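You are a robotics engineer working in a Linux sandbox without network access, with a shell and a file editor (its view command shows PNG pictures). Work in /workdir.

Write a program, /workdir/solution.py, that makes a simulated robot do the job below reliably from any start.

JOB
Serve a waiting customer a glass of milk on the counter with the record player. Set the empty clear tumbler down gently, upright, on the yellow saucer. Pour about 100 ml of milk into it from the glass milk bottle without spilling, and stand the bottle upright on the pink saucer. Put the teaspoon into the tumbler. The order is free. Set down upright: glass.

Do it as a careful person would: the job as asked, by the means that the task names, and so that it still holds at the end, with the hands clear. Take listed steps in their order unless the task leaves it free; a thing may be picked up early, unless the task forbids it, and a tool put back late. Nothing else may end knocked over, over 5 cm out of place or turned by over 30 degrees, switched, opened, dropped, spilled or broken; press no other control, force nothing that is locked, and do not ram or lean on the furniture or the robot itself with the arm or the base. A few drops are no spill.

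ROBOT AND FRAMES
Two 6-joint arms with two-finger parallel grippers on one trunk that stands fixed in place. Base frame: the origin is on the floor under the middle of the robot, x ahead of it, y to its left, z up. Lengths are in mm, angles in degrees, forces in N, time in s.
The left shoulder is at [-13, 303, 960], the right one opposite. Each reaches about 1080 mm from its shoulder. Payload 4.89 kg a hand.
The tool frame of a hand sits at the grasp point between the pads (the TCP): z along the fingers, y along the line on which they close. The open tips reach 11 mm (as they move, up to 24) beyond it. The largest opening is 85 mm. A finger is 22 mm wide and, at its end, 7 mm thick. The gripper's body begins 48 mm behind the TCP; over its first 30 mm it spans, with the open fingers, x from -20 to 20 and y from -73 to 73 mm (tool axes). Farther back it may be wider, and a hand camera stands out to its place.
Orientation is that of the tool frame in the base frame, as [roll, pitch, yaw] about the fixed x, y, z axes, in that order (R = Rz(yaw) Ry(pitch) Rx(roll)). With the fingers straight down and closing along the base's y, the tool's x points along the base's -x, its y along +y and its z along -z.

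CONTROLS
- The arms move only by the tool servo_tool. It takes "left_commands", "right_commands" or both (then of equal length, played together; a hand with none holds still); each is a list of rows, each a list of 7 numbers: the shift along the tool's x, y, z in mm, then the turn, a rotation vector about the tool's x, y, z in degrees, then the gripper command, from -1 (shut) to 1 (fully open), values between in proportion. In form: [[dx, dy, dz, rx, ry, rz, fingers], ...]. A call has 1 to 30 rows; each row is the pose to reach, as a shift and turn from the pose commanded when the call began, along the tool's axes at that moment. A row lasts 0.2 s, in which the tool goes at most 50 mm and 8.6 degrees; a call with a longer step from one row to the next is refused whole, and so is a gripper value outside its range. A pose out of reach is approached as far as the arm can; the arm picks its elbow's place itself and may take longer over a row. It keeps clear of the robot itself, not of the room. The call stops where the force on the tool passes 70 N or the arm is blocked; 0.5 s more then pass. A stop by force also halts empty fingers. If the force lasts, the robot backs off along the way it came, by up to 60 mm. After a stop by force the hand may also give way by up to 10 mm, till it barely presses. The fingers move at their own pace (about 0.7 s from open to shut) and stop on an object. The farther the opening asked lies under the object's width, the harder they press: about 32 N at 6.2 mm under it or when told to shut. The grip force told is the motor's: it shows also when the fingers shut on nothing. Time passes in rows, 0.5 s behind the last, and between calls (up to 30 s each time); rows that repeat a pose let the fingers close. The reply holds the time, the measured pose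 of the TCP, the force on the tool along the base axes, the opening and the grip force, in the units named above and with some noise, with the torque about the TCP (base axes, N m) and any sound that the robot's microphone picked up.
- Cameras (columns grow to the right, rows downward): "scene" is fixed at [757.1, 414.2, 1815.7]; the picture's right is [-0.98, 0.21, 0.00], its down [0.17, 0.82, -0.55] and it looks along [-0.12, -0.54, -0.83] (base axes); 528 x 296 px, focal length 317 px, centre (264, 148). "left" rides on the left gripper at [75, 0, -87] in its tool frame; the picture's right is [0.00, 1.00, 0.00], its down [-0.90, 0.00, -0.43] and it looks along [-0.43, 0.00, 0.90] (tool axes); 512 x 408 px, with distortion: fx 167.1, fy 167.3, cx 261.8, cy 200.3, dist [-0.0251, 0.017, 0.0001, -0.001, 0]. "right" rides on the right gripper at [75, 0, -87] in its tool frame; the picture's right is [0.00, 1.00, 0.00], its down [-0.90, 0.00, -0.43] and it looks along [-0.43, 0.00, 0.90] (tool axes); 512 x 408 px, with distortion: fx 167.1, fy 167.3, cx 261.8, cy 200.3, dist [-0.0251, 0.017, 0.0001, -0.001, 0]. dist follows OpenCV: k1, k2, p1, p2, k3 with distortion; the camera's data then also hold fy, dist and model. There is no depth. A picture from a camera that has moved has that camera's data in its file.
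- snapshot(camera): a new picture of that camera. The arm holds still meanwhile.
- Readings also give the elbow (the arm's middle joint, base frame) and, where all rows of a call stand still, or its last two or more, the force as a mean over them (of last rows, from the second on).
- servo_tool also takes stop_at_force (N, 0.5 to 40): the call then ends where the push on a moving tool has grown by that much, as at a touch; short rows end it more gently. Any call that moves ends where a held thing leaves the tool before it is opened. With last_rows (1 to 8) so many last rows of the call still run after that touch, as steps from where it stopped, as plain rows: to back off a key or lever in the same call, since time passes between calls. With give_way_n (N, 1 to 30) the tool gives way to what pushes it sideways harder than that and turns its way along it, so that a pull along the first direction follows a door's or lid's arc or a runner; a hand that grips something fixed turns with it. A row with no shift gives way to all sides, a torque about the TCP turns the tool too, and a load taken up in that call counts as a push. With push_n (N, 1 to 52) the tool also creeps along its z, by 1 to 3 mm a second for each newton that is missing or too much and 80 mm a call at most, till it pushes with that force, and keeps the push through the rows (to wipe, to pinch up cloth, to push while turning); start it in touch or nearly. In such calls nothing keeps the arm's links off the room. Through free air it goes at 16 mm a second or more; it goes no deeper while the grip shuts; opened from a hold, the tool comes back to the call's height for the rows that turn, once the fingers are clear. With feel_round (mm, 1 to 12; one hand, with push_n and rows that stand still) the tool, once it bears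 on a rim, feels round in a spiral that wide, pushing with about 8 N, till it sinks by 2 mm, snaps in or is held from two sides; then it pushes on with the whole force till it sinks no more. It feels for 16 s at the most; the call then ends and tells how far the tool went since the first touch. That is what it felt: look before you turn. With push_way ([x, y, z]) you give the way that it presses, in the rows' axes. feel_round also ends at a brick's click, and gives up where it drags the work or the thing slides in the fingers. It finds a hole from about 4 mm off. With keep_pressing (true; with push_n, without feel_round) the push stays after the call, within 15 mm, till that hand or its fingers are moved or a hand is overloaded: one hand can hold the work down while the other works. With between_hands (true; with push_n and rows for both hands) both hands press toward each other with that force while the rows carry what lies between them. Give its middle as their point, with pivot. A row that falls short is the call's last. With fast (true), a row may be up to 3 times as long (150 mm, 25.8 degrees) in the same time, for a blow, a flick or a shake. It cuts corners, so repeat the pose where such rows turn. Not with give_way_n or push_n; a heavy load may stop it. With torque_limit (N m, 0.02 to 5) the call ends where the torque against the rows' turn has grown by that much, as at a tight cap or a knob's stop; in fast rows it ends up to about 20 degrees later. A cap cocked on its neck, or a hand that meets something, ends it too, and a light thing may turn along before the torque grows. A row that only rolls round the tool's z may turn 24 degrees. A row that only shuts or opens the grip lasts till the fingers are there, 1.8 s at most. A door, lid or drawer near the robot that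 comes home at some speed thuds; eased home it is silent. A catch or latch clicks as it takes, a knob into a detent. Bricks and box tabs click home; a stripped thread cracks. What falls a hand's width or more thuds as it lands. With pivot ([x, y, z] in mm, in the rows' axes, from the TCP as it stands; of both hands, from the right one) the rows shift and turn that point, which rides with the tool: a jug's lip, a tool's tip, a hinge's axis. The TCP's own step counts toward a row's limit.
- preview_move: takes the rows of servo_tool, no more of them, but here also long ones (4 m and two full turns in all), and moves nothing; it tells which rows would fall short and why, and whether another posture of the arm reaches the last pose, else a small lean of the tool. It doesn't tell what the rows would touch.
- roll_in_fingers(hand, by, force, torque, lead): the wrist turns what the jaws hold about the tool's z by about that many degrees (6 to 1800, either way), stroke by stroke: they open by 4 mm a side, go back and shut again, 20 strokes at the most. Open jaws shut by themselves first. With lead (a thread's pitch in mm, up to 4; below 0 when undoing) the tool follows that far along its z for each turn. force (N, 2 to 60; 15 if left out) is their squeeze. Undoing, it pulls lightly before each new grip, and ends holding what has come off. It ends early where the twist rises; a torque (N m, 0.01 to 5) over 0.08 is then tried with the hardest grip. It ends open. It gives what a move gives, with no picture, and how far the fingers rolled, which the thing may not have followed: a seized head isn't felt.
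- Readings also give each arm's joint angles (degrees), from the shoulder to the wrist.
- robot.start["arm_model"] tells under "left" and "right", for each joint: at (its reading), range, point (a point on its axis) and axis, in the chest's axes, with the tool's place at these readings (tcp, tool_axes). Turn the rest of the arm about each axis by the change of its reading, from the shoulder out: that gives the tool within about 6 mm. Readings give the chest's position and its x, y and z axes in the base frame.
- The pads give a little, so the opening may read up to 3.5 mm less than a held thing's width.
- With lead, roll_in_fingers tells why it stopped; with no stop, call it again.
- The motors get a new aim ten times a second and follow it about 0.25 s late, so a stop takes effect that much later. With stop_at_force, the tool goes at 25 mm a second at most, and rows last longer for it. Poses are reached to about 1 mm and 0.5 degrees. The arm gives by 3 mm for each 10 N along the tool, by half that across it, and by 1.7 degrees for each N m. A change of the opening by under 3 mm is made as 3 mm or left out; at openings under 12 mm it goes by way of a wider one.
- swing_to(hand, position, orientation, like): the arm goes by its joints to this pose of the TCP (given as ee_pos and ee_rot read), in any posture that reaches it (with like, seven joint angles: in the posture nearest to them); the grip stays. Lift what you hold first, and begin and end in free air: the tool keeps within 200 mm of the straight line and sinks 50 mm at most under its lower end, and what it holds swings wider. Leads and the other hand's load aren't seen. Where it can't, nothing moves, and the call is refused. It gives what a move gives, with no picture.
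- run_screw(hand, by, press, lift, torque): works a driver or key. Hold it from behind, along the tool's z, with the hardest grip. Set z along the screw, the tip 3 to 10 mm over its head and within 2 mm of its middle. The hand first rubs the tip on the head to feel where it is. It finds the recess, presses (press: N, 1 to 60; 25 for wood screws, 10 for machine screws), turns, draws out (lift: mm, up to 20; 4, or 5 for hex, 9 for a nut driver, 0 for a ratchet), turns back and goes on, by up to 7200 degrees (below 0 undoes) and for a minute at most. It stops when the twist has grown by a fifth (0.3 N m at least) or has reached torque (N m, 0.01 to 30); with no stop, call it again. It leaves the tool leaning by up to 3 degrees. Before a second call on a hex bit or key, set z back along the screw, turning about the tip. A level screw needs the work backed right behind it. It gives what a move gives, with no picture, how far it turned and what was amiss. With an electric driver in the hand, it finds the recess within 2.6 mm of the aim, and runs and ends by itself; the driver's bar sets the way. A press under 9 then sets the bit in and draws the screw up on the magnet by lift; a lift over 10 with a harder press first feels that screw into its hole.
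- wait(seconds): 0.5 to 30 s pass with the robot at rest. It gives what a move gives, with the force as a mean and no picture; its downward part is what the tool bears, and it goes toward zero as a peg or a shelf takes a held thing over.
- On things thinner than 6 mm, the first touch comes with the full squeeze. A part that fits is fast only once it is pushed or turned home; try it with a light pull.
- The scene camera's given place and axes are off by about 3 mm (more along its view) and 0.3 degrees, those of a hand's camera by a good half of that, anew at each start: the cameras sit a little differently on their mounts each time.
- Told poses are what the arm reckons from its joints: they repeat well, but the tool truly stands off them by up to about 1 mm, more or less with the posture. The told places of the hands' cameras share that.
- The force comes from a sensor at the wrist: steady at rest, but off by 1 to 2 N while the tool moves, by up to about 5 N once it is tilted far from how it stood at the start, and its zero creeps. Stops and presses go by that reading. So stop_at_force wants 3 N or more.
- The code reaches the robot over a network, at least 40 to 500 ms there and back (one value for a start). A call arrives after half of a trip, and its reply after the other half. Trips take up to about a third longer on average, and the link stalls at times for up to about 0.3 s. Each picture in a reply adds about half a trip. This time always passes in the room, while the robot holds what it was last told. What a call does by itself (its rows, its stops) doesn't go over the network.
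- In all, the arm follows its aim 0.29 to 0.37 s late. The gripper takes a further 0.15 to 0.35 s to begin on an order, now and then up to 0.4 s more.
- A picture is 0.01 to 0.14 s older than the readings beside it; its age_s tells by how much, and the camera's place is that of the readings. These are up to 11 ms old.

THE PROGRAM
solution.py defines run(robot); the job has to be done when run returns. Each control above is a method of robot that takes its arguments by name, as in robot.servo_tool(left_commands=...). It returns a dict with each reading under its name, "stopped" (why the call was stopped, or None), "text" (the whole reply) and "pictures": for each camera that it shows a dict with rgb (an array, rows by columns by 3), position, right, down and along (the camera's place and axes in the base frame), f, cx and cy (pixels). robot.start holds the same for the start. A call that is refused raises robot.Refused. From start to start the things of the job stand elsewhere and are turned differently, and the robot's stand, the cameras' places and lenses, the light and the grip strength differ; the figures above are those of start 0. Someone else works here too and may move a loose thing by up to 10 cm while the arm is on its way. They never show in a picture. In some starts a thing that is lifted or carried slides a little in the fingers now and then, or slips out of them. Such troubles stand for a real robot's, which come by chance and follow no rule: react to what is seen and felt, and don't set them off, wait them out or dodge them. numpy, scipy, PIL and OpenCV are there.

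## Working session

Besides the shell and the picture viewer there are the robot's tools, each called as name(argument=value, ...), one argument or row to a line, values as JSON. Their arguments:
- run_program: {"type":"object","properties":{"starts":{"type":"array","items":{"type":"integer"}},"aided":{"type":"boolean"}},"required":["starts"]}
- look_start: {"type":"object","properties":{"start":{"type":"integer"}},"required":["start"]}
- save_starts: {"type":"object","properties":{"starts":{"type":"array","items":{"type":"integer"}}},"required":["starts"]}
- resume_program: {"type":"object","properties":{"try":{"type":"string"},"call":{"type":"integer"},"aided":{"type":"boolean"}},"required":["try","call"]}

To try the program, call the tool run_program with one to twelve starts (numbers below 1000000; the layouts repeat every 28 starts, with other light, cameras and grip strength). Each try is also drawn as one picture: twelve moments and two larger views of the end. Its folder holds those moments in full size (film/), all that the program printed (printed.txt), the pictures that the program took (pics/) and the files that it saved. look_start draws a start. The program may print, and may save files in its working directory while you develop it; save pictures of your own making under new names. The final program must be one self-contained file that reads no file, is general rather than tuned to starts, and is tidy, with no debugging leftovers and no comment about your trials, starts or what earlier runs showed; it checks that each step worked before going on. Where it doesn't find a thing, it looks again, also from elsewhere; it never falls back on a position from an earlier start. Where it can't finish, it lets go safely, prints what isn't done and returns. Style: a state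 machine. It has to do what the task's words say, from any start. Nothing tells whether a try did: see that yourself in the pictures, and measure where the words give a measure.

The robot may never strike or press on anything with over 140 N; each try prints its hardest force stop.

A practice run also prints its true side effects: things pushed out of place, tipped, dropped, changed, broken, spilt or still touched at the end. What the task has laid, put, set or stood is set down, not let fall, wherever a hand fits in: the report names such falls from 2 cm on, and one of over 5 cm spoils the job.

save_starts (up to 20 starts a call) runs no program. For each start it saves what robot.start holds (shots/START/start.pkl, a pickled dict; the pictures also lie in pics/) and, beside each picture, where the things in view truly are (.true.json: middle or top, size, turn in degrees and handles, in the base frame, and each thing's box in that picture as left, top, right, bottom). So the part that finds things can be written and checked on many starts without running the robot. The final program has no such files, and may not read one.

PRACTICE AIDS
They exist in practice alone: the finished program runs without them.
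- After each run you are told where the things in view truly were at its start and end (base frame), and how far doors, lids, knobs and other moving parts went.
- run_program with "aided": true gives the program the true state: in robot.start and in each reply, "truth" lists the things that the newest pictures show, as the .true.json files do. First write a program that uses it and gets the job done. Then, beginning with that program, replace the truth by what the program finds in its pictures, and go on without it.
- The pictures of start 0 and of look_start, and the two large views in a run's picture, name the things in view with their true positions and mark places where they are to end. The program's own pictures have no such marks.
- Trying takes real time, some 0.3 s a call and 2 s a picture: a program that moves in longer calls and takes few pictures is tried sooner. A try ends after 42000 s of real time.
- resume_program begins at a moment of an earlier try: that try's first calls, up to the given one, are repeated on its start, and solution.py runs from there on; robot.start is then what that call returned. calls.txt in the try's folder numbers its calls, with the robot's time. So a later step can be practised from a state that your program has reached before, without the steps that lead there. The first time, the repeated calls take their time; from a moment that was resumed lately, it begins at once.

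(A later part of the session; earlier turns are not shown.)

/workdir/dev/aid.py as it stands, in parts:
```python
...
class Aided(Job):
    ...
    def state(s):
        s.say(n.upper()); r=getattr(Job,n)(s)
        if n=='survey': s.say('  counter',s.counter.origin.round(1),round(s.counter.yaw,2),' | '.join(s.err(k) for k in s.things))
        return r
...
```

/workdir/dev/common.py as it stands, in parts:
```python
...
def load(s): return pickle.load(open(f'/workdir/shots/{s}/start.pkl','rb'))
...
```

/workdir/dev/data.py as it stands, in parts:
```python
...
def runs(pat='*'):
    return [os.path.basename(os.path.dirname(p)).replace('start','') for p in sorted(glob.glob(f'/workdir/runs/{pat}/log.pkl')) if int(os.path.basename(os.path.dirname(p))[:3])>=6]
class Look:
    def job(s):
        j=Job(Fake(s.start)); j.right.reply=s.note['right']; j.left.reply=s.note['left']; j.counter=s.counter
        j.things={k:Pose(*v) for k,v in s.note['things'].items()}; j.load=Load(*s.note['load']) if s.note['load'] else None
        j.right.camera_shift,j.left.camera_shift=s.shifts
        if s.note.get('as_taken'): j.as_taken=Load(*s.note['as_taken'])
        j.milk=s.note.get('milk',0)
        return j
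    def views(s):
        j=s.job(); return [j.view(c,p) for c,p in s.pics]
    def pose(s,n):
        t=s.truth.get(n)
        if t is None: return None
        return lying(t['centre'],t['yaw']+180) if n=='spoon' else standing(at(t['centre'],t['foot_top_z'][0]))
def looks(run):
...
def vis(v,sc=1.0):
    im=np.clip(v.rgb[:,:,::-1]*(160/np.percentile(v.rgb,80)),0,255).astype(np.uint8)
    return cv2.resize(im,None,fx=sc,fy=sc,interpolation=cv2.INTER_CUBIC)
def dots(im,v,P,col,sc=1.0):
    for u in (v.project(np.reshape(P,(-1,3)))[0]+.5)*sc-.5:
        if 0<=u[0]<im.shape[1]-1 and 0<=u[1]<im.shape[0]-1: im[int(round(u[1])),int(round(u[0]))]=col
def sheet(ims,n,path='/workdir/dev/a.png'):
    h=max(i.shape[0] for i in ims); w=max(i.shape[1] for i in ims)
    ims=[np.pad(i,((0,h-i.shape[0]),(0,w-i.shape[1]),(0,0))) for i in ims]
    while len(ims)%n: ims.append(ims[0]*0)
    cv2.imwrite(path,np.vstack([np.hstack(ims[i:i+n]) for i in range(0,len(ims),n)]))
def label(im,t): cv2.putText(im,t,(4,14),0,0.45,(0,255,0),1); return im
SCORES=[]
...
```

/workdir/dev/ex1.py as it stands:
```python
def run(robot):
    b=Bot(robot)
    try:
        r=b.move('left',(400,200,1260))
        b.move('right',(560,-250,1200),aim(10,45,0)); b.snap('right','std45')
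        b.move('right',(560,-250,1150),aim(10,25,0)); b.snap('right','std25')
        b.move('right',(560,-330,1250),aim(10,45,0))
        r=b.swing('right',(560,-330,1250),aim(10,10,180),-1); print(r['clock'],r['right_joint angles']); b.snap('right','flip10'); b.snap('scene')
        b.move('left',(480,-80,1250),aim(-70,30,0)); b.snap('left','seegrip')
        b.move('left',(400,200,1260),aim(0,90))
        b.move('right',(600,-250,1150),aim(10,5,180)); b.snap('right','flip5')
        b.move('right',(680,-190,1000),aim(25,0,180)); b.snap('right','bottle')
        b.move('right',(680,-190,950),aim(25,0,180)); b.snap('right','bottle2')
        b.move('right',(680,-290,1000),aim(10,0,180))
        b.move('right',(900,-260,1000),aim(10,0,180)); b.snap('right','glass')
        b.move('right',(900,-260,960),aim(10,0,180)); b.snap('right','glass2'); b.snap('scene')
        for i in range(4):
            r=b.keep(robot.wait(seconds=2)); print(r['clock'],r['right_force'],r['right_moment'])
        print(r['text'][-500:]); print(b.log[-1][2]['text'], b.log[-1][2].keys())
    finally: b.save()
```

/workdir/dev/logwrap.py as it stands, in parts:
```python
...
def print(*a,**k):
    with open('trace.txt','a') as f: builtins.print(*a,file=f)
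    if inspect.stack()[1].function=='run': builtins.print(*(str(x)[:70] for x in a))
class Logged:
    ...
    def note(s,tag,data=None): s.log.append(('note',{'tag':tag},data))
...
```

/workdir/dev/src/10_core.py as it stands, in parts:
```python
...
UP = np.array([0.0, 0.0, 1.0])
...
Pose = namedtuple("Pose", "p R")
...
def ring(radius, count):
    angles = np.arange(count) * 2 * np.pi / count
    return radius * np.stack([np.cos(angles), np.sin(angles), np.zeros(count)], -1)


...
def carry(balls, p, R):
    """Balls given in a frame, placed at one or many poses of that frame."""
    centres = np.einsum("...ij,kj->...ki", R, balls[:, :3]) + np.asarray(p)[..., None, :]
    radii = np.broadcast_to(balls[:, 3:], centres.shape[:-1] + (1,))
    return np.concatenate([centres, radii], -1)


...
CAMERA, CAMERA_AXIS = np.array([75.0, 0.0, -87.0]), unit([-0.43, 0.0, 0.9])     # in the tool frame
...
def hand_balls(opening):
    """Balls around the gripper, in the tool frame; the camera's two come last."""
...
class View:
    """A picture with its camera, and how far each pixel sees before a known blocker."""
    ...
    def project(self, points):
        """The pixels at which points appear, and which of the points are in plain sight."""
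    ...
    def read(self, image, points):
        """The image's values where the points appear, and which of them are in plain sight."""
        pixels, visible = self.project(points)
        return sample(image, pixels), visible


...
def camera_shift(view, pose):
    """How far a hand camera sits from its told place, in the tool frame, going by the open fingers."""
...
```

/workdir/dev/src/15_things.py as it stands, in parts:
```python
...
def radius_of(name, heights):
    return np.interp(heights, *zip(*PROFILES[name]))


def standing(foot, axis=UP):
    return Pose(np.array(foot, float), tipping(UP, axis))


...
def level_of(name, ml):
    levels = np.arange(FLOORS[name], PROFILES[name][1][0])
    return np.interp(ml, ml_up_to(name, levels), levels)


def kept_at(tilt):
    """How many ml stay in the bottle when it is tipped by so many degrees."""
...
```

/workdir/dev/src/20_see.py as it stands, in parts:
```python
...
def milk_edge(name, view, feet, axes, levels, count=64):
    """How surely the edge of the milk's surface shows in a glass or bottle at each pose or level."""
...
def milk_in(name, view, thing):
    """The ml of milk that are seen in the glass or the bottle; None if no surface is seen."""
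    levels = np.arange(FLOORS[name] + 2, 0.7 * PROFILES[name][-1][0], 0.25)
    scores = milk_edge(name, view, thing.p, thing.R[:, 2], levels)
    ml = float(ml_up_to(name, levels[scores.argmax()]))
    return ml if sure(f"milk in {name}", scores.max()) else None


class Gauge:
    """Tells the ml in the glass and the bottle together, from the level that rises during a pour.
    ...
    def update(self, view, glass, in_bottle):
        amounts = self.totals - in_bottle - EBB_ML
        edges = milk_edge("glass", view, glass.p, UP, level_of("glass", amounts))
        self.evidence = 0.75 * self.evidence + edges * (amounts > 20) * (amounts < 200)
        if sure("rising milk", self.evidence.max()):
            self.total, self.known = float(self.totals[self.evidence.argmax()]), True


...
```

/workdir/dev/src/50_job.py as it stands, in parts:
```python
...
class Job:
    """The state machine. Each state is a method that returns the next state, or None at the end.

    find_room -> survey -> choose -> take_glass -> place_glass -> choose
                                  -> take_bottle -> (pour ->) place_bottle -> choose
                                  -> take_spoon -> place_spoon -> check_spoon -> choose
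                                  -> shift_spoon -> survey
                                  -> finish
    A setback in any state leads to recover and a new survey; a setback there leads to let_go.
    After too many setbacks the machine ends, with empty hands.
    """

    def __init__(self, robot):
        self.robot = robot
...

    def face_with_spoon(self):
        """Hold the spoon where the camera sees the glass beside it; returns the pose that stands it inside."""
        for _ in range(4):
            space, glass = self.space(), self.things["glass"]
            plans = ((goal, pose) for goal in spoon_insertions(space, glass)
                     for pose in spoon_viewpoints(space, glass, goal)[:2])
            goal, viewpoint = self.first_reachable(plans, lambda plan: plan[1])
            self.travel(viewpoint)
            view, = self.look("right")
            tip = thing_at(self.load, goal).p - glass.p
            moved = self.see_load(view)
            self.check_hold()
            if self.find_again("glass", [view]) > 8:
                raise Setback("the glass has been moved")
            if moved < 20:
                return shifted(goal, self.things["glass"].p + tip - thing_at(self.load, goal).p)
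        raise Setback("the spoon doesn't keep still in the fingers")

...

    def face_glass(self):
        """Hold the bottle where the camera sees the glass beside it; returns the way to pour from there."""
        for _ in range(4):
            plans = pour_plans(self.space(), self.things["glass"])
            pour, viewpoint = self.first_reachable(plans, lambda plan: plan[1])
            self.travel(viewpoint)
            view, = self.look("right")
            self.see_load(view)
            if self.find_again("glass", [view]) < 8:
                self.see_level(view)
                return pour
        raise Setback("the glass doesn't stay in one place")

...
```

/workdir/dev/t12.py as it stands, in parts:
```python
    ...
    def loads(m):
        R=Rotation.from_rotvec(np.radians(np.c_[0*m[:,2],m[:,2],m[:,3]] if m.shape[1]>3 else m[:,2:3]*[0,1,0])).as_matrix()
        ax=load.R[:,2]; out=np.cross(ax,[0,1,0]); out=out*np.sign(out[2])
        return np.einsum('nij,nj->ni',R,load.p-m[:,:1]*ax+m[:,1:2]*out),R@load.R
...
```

View /workdir/runs/018_start61/film.png

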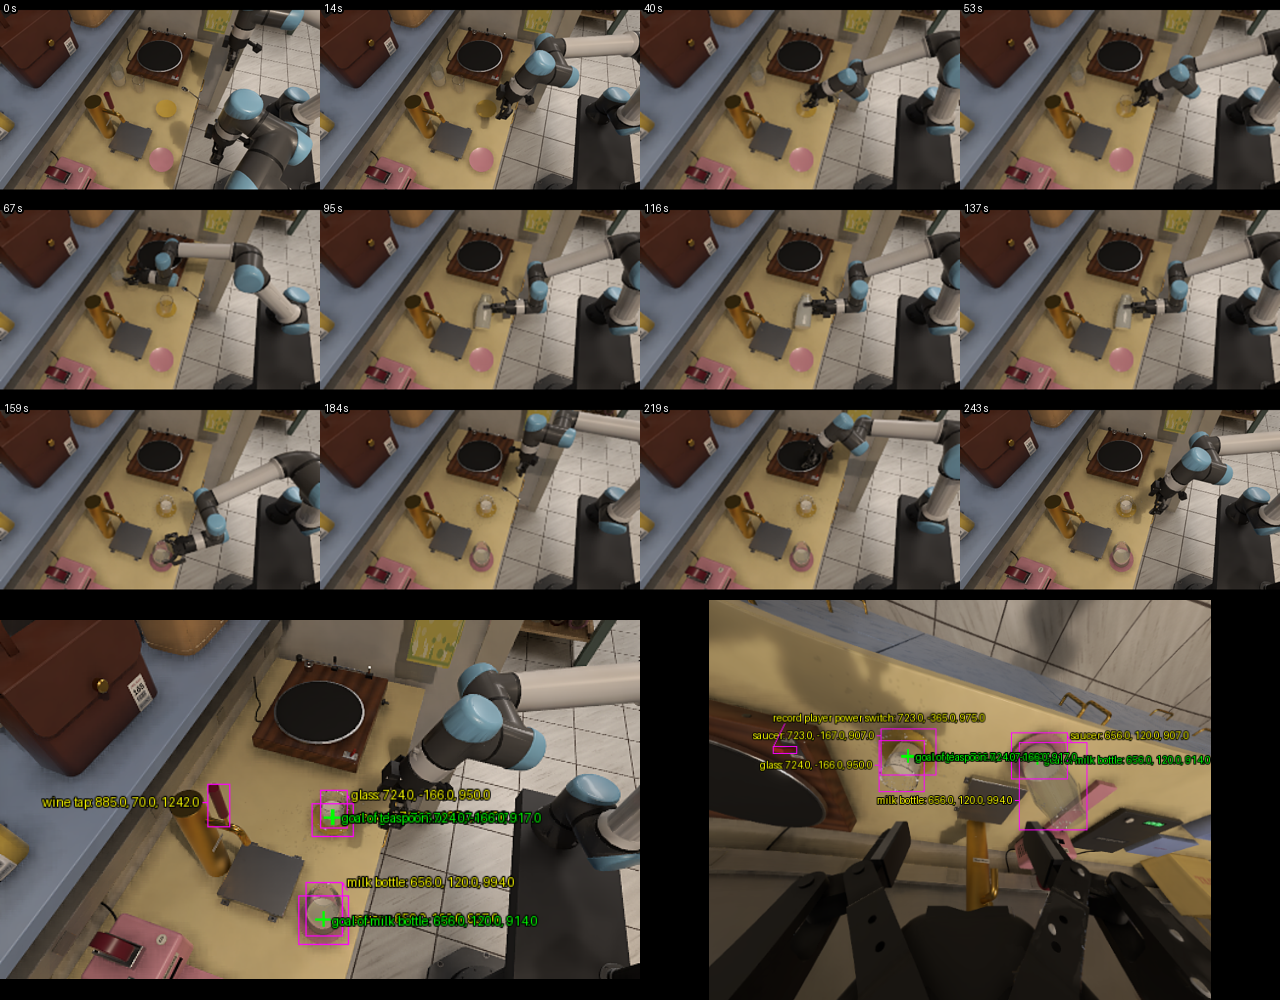

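View /workdir/runs/018_start57/film.png

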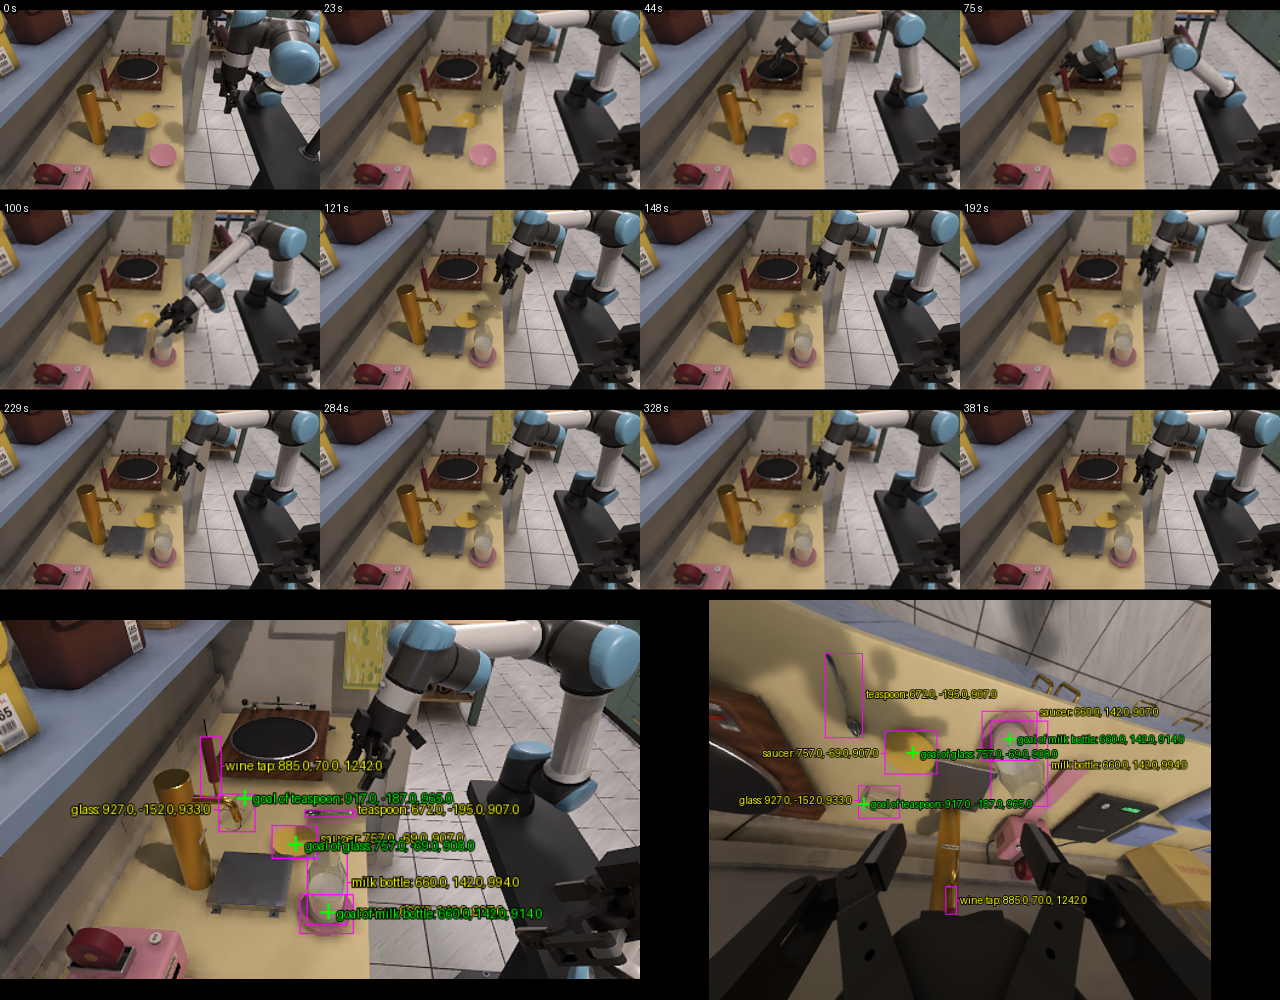

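```bash
cd /workdir/dev; cat ../runs/018_start61/pics/137_right.json; echo; ls ../runs/018_start60/pics | grep png | tr '\n' ' '; python - <<'E'
import cv2,numpy as np,glob
f=sorted(glob.glob('../runs/018_start60/pics/*_right.png'))
fs=['../runs/018_start61/pics/127_right.png','../runs/018_start61/pics/137_right.png']+[f[i] for i in (9,11,-9,-8,-7,-2,-1)]
print(fs)
ims=[cv2.imread(x) for x in fs]
for i,x in zip(ims,fs): cv2.putText(i,x[12:],(4,14),0,0.45,(0,255,0),1)
cv2.imwrite('a.png',np.vstack([np.hstack(ims[i:i+3]) for i in (0,3,6)]))
E
```

```text
{"position": [493.3, -306.7, 1212.6], "right": [0.0502, 0.9988, -0.0043], "down": [0.8996, -0.0433, 0.4346], "along": [0.4339, -0.0257, -0.9007], "f": 167.1, "cx": 261.8, "cy": 200.3, "fy": 167.3, "dist": [-0.0251, 0.017, 0.0001, -0.001, 0], "model": "radial", "age_s": 0.03}
000_left.png 000_right.png 000_scene.png 005_right.png 007_right.png 010_right.png 012_right.png 013_left.png 014_scene.png 018_right.png 024_right.png 027_right.png 028_left.png 029_scene.png 037_right.png 038_left.png 039_scene.png 045_right.png 052_right.png 055_right.png 058_right.png 062_right.png 064_right.png 067_right.png 069_right.png 071_right.png 074_right.png 076_right.png 078_right.png 081_right.png 083_right.png 085_right.png 088_right.png 090_right.png 092_right.png 095_right.png 103_right.png 105_right.png 106_left.png 108_scene.png 115_right.png 116_left.png 117_scene.png 125_right.png 135_right.png 137_right.png 143_right.png ['../runs/018_start61/pics/127_right.png', '../runs/018_start61/pics/137_right.png', '../runs/018_start60/pics/045_right.png', '../runs/018_start60/pics/055_right.png', '../runs/018_start60/pics/092_right.png', '../runs/018_start60/pics/095_right.png', '../runs/018_start60/pics/103_right.png', '../runs/018_start60/pics/137_right.png',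 '../runs/018_start60/pics/143_right.png']
```

View /workdir/dev/a.png

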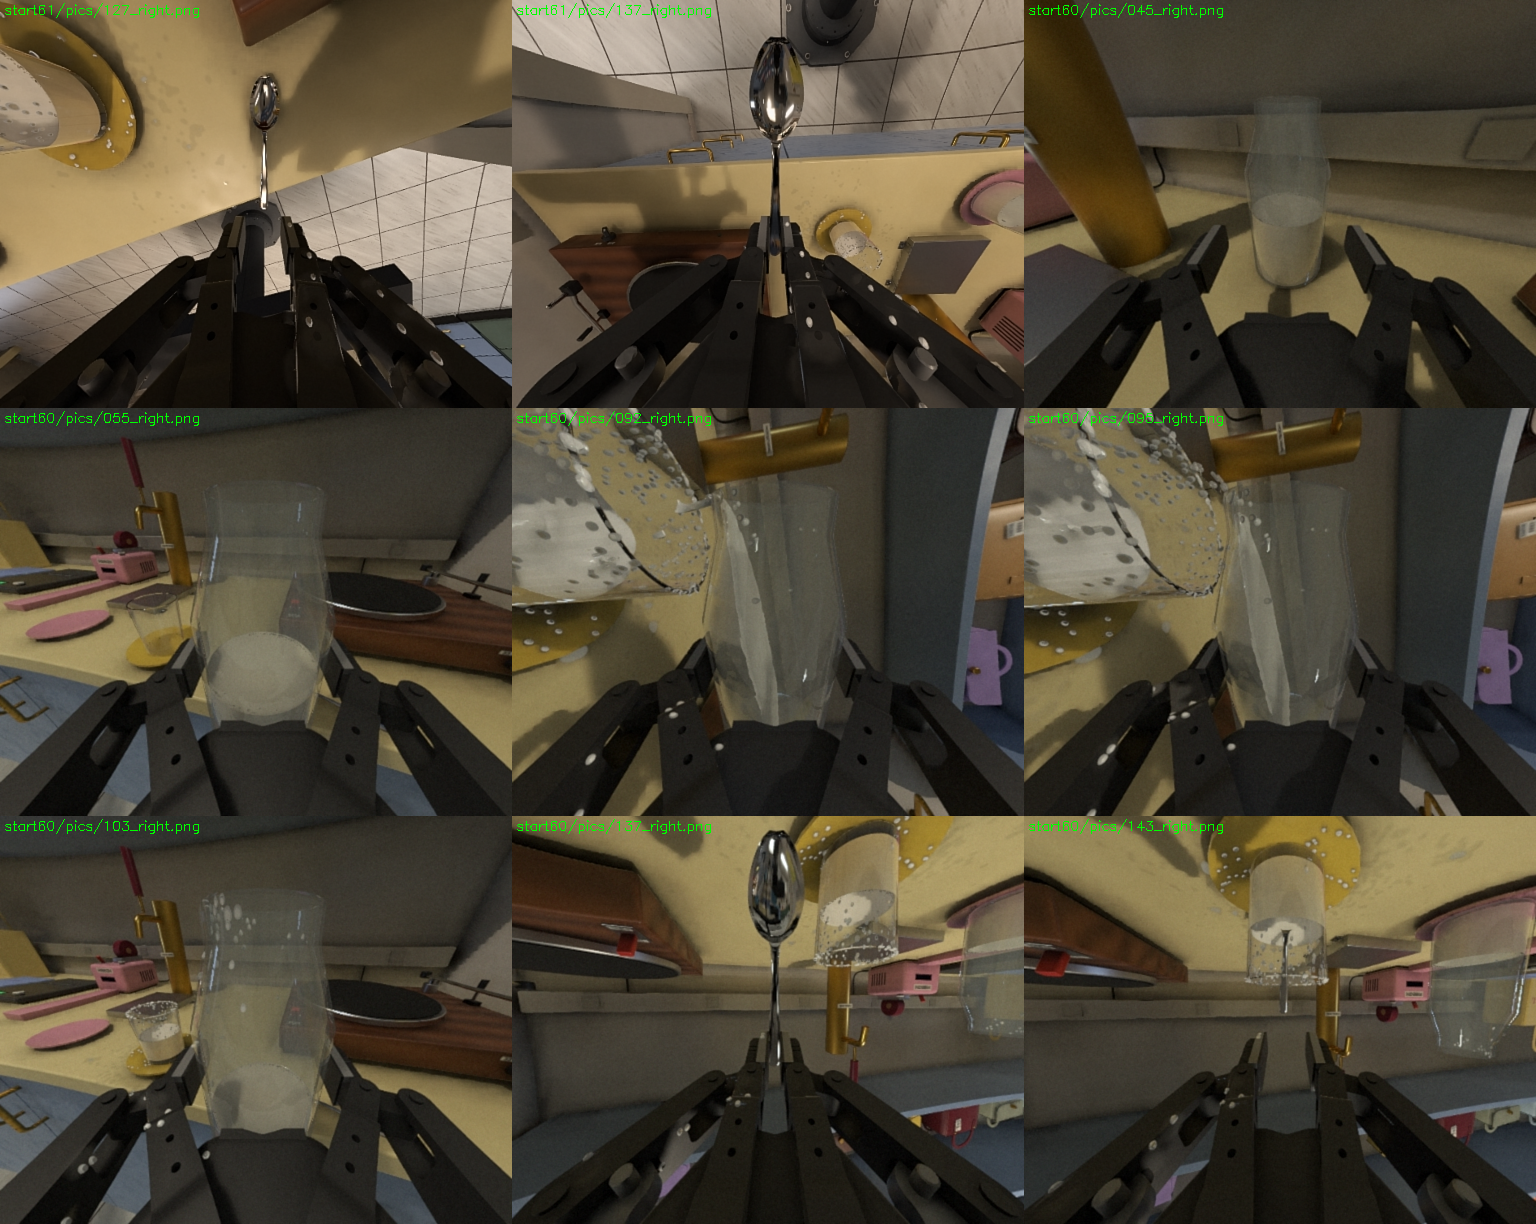

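```bash
cd /workdir/dev; cat > measure.py <<'E'
from data import *
import json
def pic(path):
    d=json.load(open(path[:-3]+'json')); d['rgb']=cv2.imread(path)[:,:,::-1]; return d
def pose_of(d):
    C=np.array([d['right'],d['down'],d['along']]).T; R=C@np.linalg.inv(np.array([[0,1,0],[-CAMERA_AXIS[2],0,CAMERA_AXIS[0]],CAMERA_AXIS]).T); return Pose(np.array(d['position'])-R@CAMERA,R)
NOB=np.array([[0,0,0,1.]])
def right_views(run):
    fs=sorted(glob.glob(f'/workdir/runs/{run}/pics/*_right.png')); d=pic(fs[0]); sh=camera_shift(View(d,NOB),pose_of(d))
    def get(i,blockers=None):
        d=pic(fs[i]); P=pose_of(d); d['position']=d['position']+P.R@sh; return View(d,NOB if blockers is None else carry(hand_balls(blockers)[:-2],*P))
    return fs,get
if __name__=='__main__':
    ims=[]
    for a in sys.argv[2:]:
        s,x,y=a.split(','); fs,get=right_views(f'{sys.argv[1]}_start{s}'); g=standing([float(x),float(y),905]); o=[]
        for i in(-2,-1): v=get(i); m=milk_in('glass',v,g); o.append((m and round(m),round(float(SCORES[-1]),2)))
        print(s,o); im=vis(v,2.5); 
        for ml,c in((80,(255,0,0)),(100,(0,255,0)),(120,(0,0,255))):
            h=level_of('glass',ml); dots(im,v,g.p+h*UP+ring(radius_of('glass',h)-2,120),c,2.5)
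        u=(v.project(g.p[None]+60*UP)[0][0]*2.5).astype(int); im=np.pad(im,((300,300),(300,300),(0,0)))[u[1]+60:u[1]+560,u[0]+150:u[0]+450]; ims.append(label(im[::-1,::-1].copy(),s))
    sheet(ims,6)
E
python measure.py 018 56,632,-48 58,691,-87 59,645,-82 60,694,-141 62,680,-1 63,802,-88 64,785,-116 65,664,-169 66,675,-75 67,646,15
```

```text
56 [(112, 0.43), (114, 0.48)]
58 [(101, 0.52), (105, 0.49)]
59 [(109, 0.51), (116, 0.46)]
60 [(118, 0.53), (123, 0.5)]
62 [(110, 0.51), (115, 0.53)]
63 [(106, 0.51), (113, 0.5)]
64 [(96, 0.5), (100, 0.5)]
65 [(110, 0.53), (115, 0.5)]
66 [(112, 0.49), (119, 0.43)]
67 [(101, 0.53), (106, 0.53)]
```

View /workdir/dev/a.png

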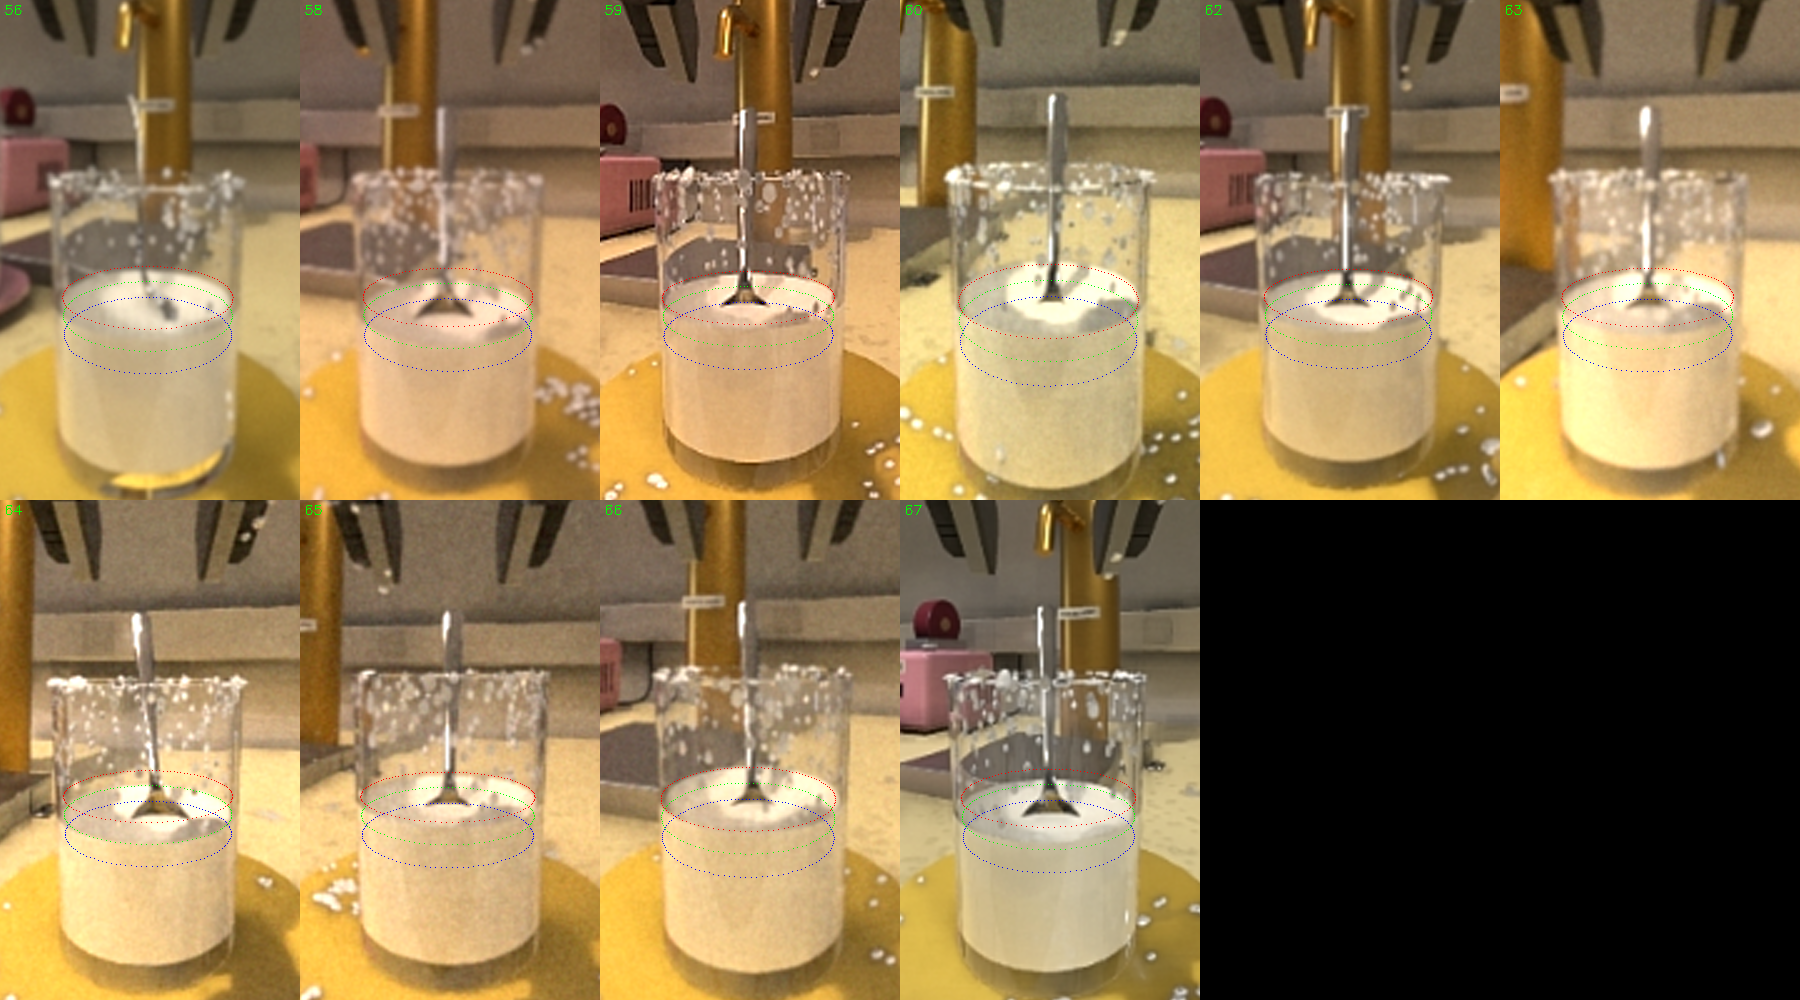

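```bash
cd /workdir/dev; cat > t_wt.py <<'E'
from data import *
np.set_printoptions(precision=2,suppress=True,linewidth=200)
A=[]
for r in runs('01[0245]*'):
    log=pickle.loads(b''.join(open(p,'rb').read() for p in sorted(glob.glob(f'/workdir/runs/{r.replace("_","_start")}/log.pkl*'))))
    ls=looks(r); a=[l for l in ls if l.state[0]=='face_glass']; b=[l for l in ls if l.state[0]=='pour']; c=[l for l in ls if l.state[0] in('face_with_spoon','place_spoon')]; t=[l for l in ls if l.state[0]=='tip']
    if not(a and len(b)==1 and c and t) or a[-1].i>t[0].i: continue
    a,b,c=a[-1],b[0],c[0]; fa,fb=a.note['right']['right_force'],b.note['right']['right_force']
    m=milk_in('glass',c.views()[0],c.pose('glass')); m2=milk_in('glass',b.views()[0],b.job().things['glass']); m3=milk_in('glass',b.views()[0],b.pose('glass'))
    A.append([(fb[2]-fa[2])/9.81*1000/1.03,m or np.nan,m2 or np.nan,m3 or np.nan,b.note['milk']]); print(r,np.array(A[-1]),flush=True)
    if len(A)==1: print(a.note['right']['text'][:900])
A=np.array(A); print(len(A),np.nanmean(A,0),np.nanmedian(A,0),np.nanstd(A,0))
E
export OMP_NUM_THREADS=1 OPENBLAS_NUM_THREADS=1; python t_wt.py
```

```text
010_10 [128.66 139.89 139.89 139.1    0.  ]
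clock: 86.1
left_ee_pos: [399.9, 389.7, 1270.5]
left_ee_rot: [179.6, 40.1, 135.0]
left_force: [0.2, -0.6, 0.8]
left_moment: [0.09, 0.05, 0.02]
left_grip_width: 85.0
left_grasp_force: 0.0
left_joint angles: [-52.8, -36.7, 0.0, 101.8, 59.0, 50.2, -99.8]
left_elbow: [-87.9, 213.9, 1301.2]
right_ee_pos: [638.6, -274.7, 1026.9]
right_ee_rot: [-179.1, -78.8, 18.4]
right_force: [1.6, 0.5, -6.0]
right_moment: [0.05, -0.15, 0.04]
right_grip_width: 77.7
right_grasp_force: 39.9
right_joint angles: [-11.1, 3.7, 0.0, 119.1, 19.9, -60.2, -6.4]
right_elbow: [88.8, -419.1, 1383.9]
right joints allow a turn about the tool's z of: [180.0, -160.0]
chest position: [0.0, -0.0, 959.9]
chest axes: [[1.0, -0.0001, -0.0002], [0.0001, 1.0, 0.0], [0.0002, 0.0, 1.0]]
010_18 [29.69 97.34 96.59 93.57  0.  ]
010_22 [168.25 121.85 121.07 118.75   0.  ]
010_6 [128.66 124.18 121.85 122.63   0.  ]
010_7 [118.76 114.89 104.17 114.89   0.  ]
010_9 [ 69.28  99.61 102.64  98.1    0.  ]
012_13 [168.25 106.45 106.45 105.69 100.77]
012_15 [138.55 104.17 101.88 101.88 101.05]
012_19 [ 98.97 112.58 107.98 109.51 103.03]
012_20 [ 69.28 114.12 110.28 109.51 102.02]
012_21 [108.86 103.4  104.93 104.93 103.02]
012_23 [ 89.07 112.58 108.74 111.04 101.01]
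012_25 [118.76 102.64 102.64 103.4   99.24]
012_26 [ 79.17 108.74 110.28 111.81 102.03]
012_27 [ 59.38  99.61 101.88 100.37  99.39]
014_0 [ 59.38 109.51 113.35 113.35 103.06]
014_16 [108.86 100.37  96.59  97.34 101.02]
014_17 [158.35 102.64 101.88 101.13 103.  ]
014_18 [ 69.28 106.45 104.17 104.17 101.05]
014_2 [138.55 102.64 104.93 104.17 100.05]
014_22 [188.04 107.98 104.93 104.93 100.03]
014_24 [138.55 105.69 107.22 104.17 103.06]
014_3 [118.76 101.88  99.61  98.85 100.03]
015_31 [138.55 112.58 109.51 111.04 104.02]
015_33 [ 79.17 109.51 111.04 113.35 102.01]
015_34 [ 89.07 113.35 112.58 114.89 102.02]
015_35 [118.76  99.61 102.64  99.61 104.03]
015_36 [118.76 110.28 109.51 107.22 102.04]
015_37 [118.76 104.17 109.51 110.28 102.01]
015_38 [ 69.28 102.64 104.93 104.17 101.  ]
015_40 [138.55 115.66 114.12 114.89 101.58]
015_42 [118.76 105.69 101.88 101.88 100.03]
015_48 [ 89.07 101.88 101.88  99.61 102.02]
015_50 [128.66 112.58 108.74 107.22 100.01]
34 [110.61 108.45 107.66 107.57  83.64] [118.76 106.45 105.69 105.31 101.04] [35.32  8.35  7.98  8.51 38.73]
```

```bash
cd /workdir/dev; cat > t_g60.py <<'E'
from measure import *
for run,gx in(('018_start60',(694,-141)),('018_start64',(785,-116)),('018_start66',(675,-75))):
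    fs,get=right_views(run); g=standing([*gx,905]); Ps=[pose_of(json.load(open(f[:-3]+'json'))) for f in fs]
    roll=[abs(P.R[2,1])>.6 for P in Ps]; i0=roll.index(True); ax=Ps[i0-1].R.T@UP
    G=None
    for i in range(i0,len(fs)):
        if not roll[i]: print('  after',milk_in('glass',get(i,78),g)); break
        t=np.degrees(np.arccos((Ps[i].R@ax)[2])); v=get(i,78); k=kept_at(t); G=G or Gauge(k,True); G.update(v,g,k)
        am=np.arange(5,160.); e=milk_edge('glass',v,g.p,UP,level_of('glass',am))
        print(run,fs[i][-13:-10],'tilt %.1f kept %.0f seen %.0f (%.2f) total %.0f %.2f'%(t,k,am[e.argmax()],e.max(),G.total,G.evidence.max()))
E
python t_g60.py
```

```text
018_start60 058 tilt 66.8 kept 486 seen 134 (-0.00) total 486 0.00
018_start60 062 tilt 74.3 kept 363 seen 120 (0.03) total 486 0.03
018_start60 064 tilt 75.0 kept 351 seen 115 (0.04) total 486 0.00
018_start60 067 tilt 75.8 kept 336 seen 121 (0.04) total 486 0.00
018_start60 069 tilt 76.1 kept 330 seen 5 (0.11) total 486 0.00
018_start60 071 tilt 77.2 kept 309 seen 5 (0.12) total 486 0.08
018_start60 074 tilt 77.6 kept 302 seen 6 (0.35) total 486 0.19
018_start60 076 tilt 77.9 kept 296 seen 18 (0.36) total 486 0.34
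018_start60 078 tilt 78.8 kept 278 seen 33 (0.22) total 486 0.42
018_start60 081 tilt 79.2 kept 270 seen 35 (0.19) total 486 0.48
018_start60 083 tilt 79.8 kept 259 seen 48 (0.43) total 316 0.67
018_start60 085 tilt 80.6 kept 245 seen 70 (0.21) total 316 0.66
018_start60 088 tilt 80.9 kept 239 seen 66 (0.36) total 314 0.85
018_start60 090 tilt 81.8 kept 222 seen 88 (0.29) total 315 0.87
018_start60 092 tilt 82.2 kept 216 seen 101 (0.29) total 315 0.86
018_start60 095 tilt 82.3 kept 213 seen 105 (0.38) total 325 0.90
  after 117.97471124361064
018_start64 085 tilt 68.4 kept 465 seen 9 (0.10) total 465 0.07
018_start64 088 tilt 76.0 kept 331 seen 46 (0.12) total 465 0.12
018_start64 091 tilt 77.1 kept 311 seen 33 (0.26) total 465 0.26
018_start64 093 tilt 77.2 kept 308 seen 39 (0.23) total 465 0.41
018_start64 095 tilt 77.8 kept 298 seen 22 (0.28) total 465 0.41
018_start64 097 tilt 78.4 kept 287 seen 22 (0.25) total 465 0.44
018_start64 100 tilt 79.0 kept 275 seen 41 (0.31) total 327 0.58
018_start64 102 tilt 80.1 kept 255 seen 54 (0.36) total 318 0.69
018_start64 104 tilt 80.1 kept 255 seen 65 (0.31) total 318 0.69
018_start64 106 tilt 81.2 kept 234 seen 71 (0.21) total 317 0.70
018_start64 109 tilt 81.4 kept 231 seen 76 (0.35) total 317 0.84
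  after 96.58649185637341
018_start66 058 tilt 67.4 kept 478 seen 67 (0.06) total 478 0.03
018_start66 062 tilt 74.7 kept 357 seen 45 (0.06) total 478 0.06
018_start66 064 tilt 75.8 kept 337 seen 40 (0.05) total 478 0.08
018_start66 067 tilt 76.3 kept 327 seen 34 (0.07) total 478 0.10
018_start66 069 tilt 76.7 kept 318 seen 51 (0.07) total 478 0.13
018_start66 071 tilt 77.7 kept 299 seen 41 (0.09) total 478 0.12
018_start66 074 tilt 77.7 kept 299 seen 27 (0.13) total 478 0.17
018_start66 076 tilt 78.7 kept 280 seen 25 (0.29) total 478 0.29
018_start66 078 tilt 79.5 kept 266 seen 29 (0.27) total 478 0.43
018_start66 081 tilt 79.4 kept 266 seen 39 (0.31) total 314 0.63
018_start66 083 tilt 80.6 kept 245 seen 51 (0.23) total 313 0.67
018_start66 085 tilt 81.2 kept 235 seen 60 (0.29) total 313 0.79
018_start66 088 tilt 81.5 kept 229 seen 69 (0.38) total 310 0.92
018_start66 090 tilt 82.2 kept 215 seen 82 (0.29) total 310 0.95
018_start66 092 tilt 82.6 kept 208 seen 98 (0.28) total 307 0.98
018_start66 095 tilt 82.6 kept 208 seen 97 (0.44) total 313 1.12
  after 109.50992765208315
```

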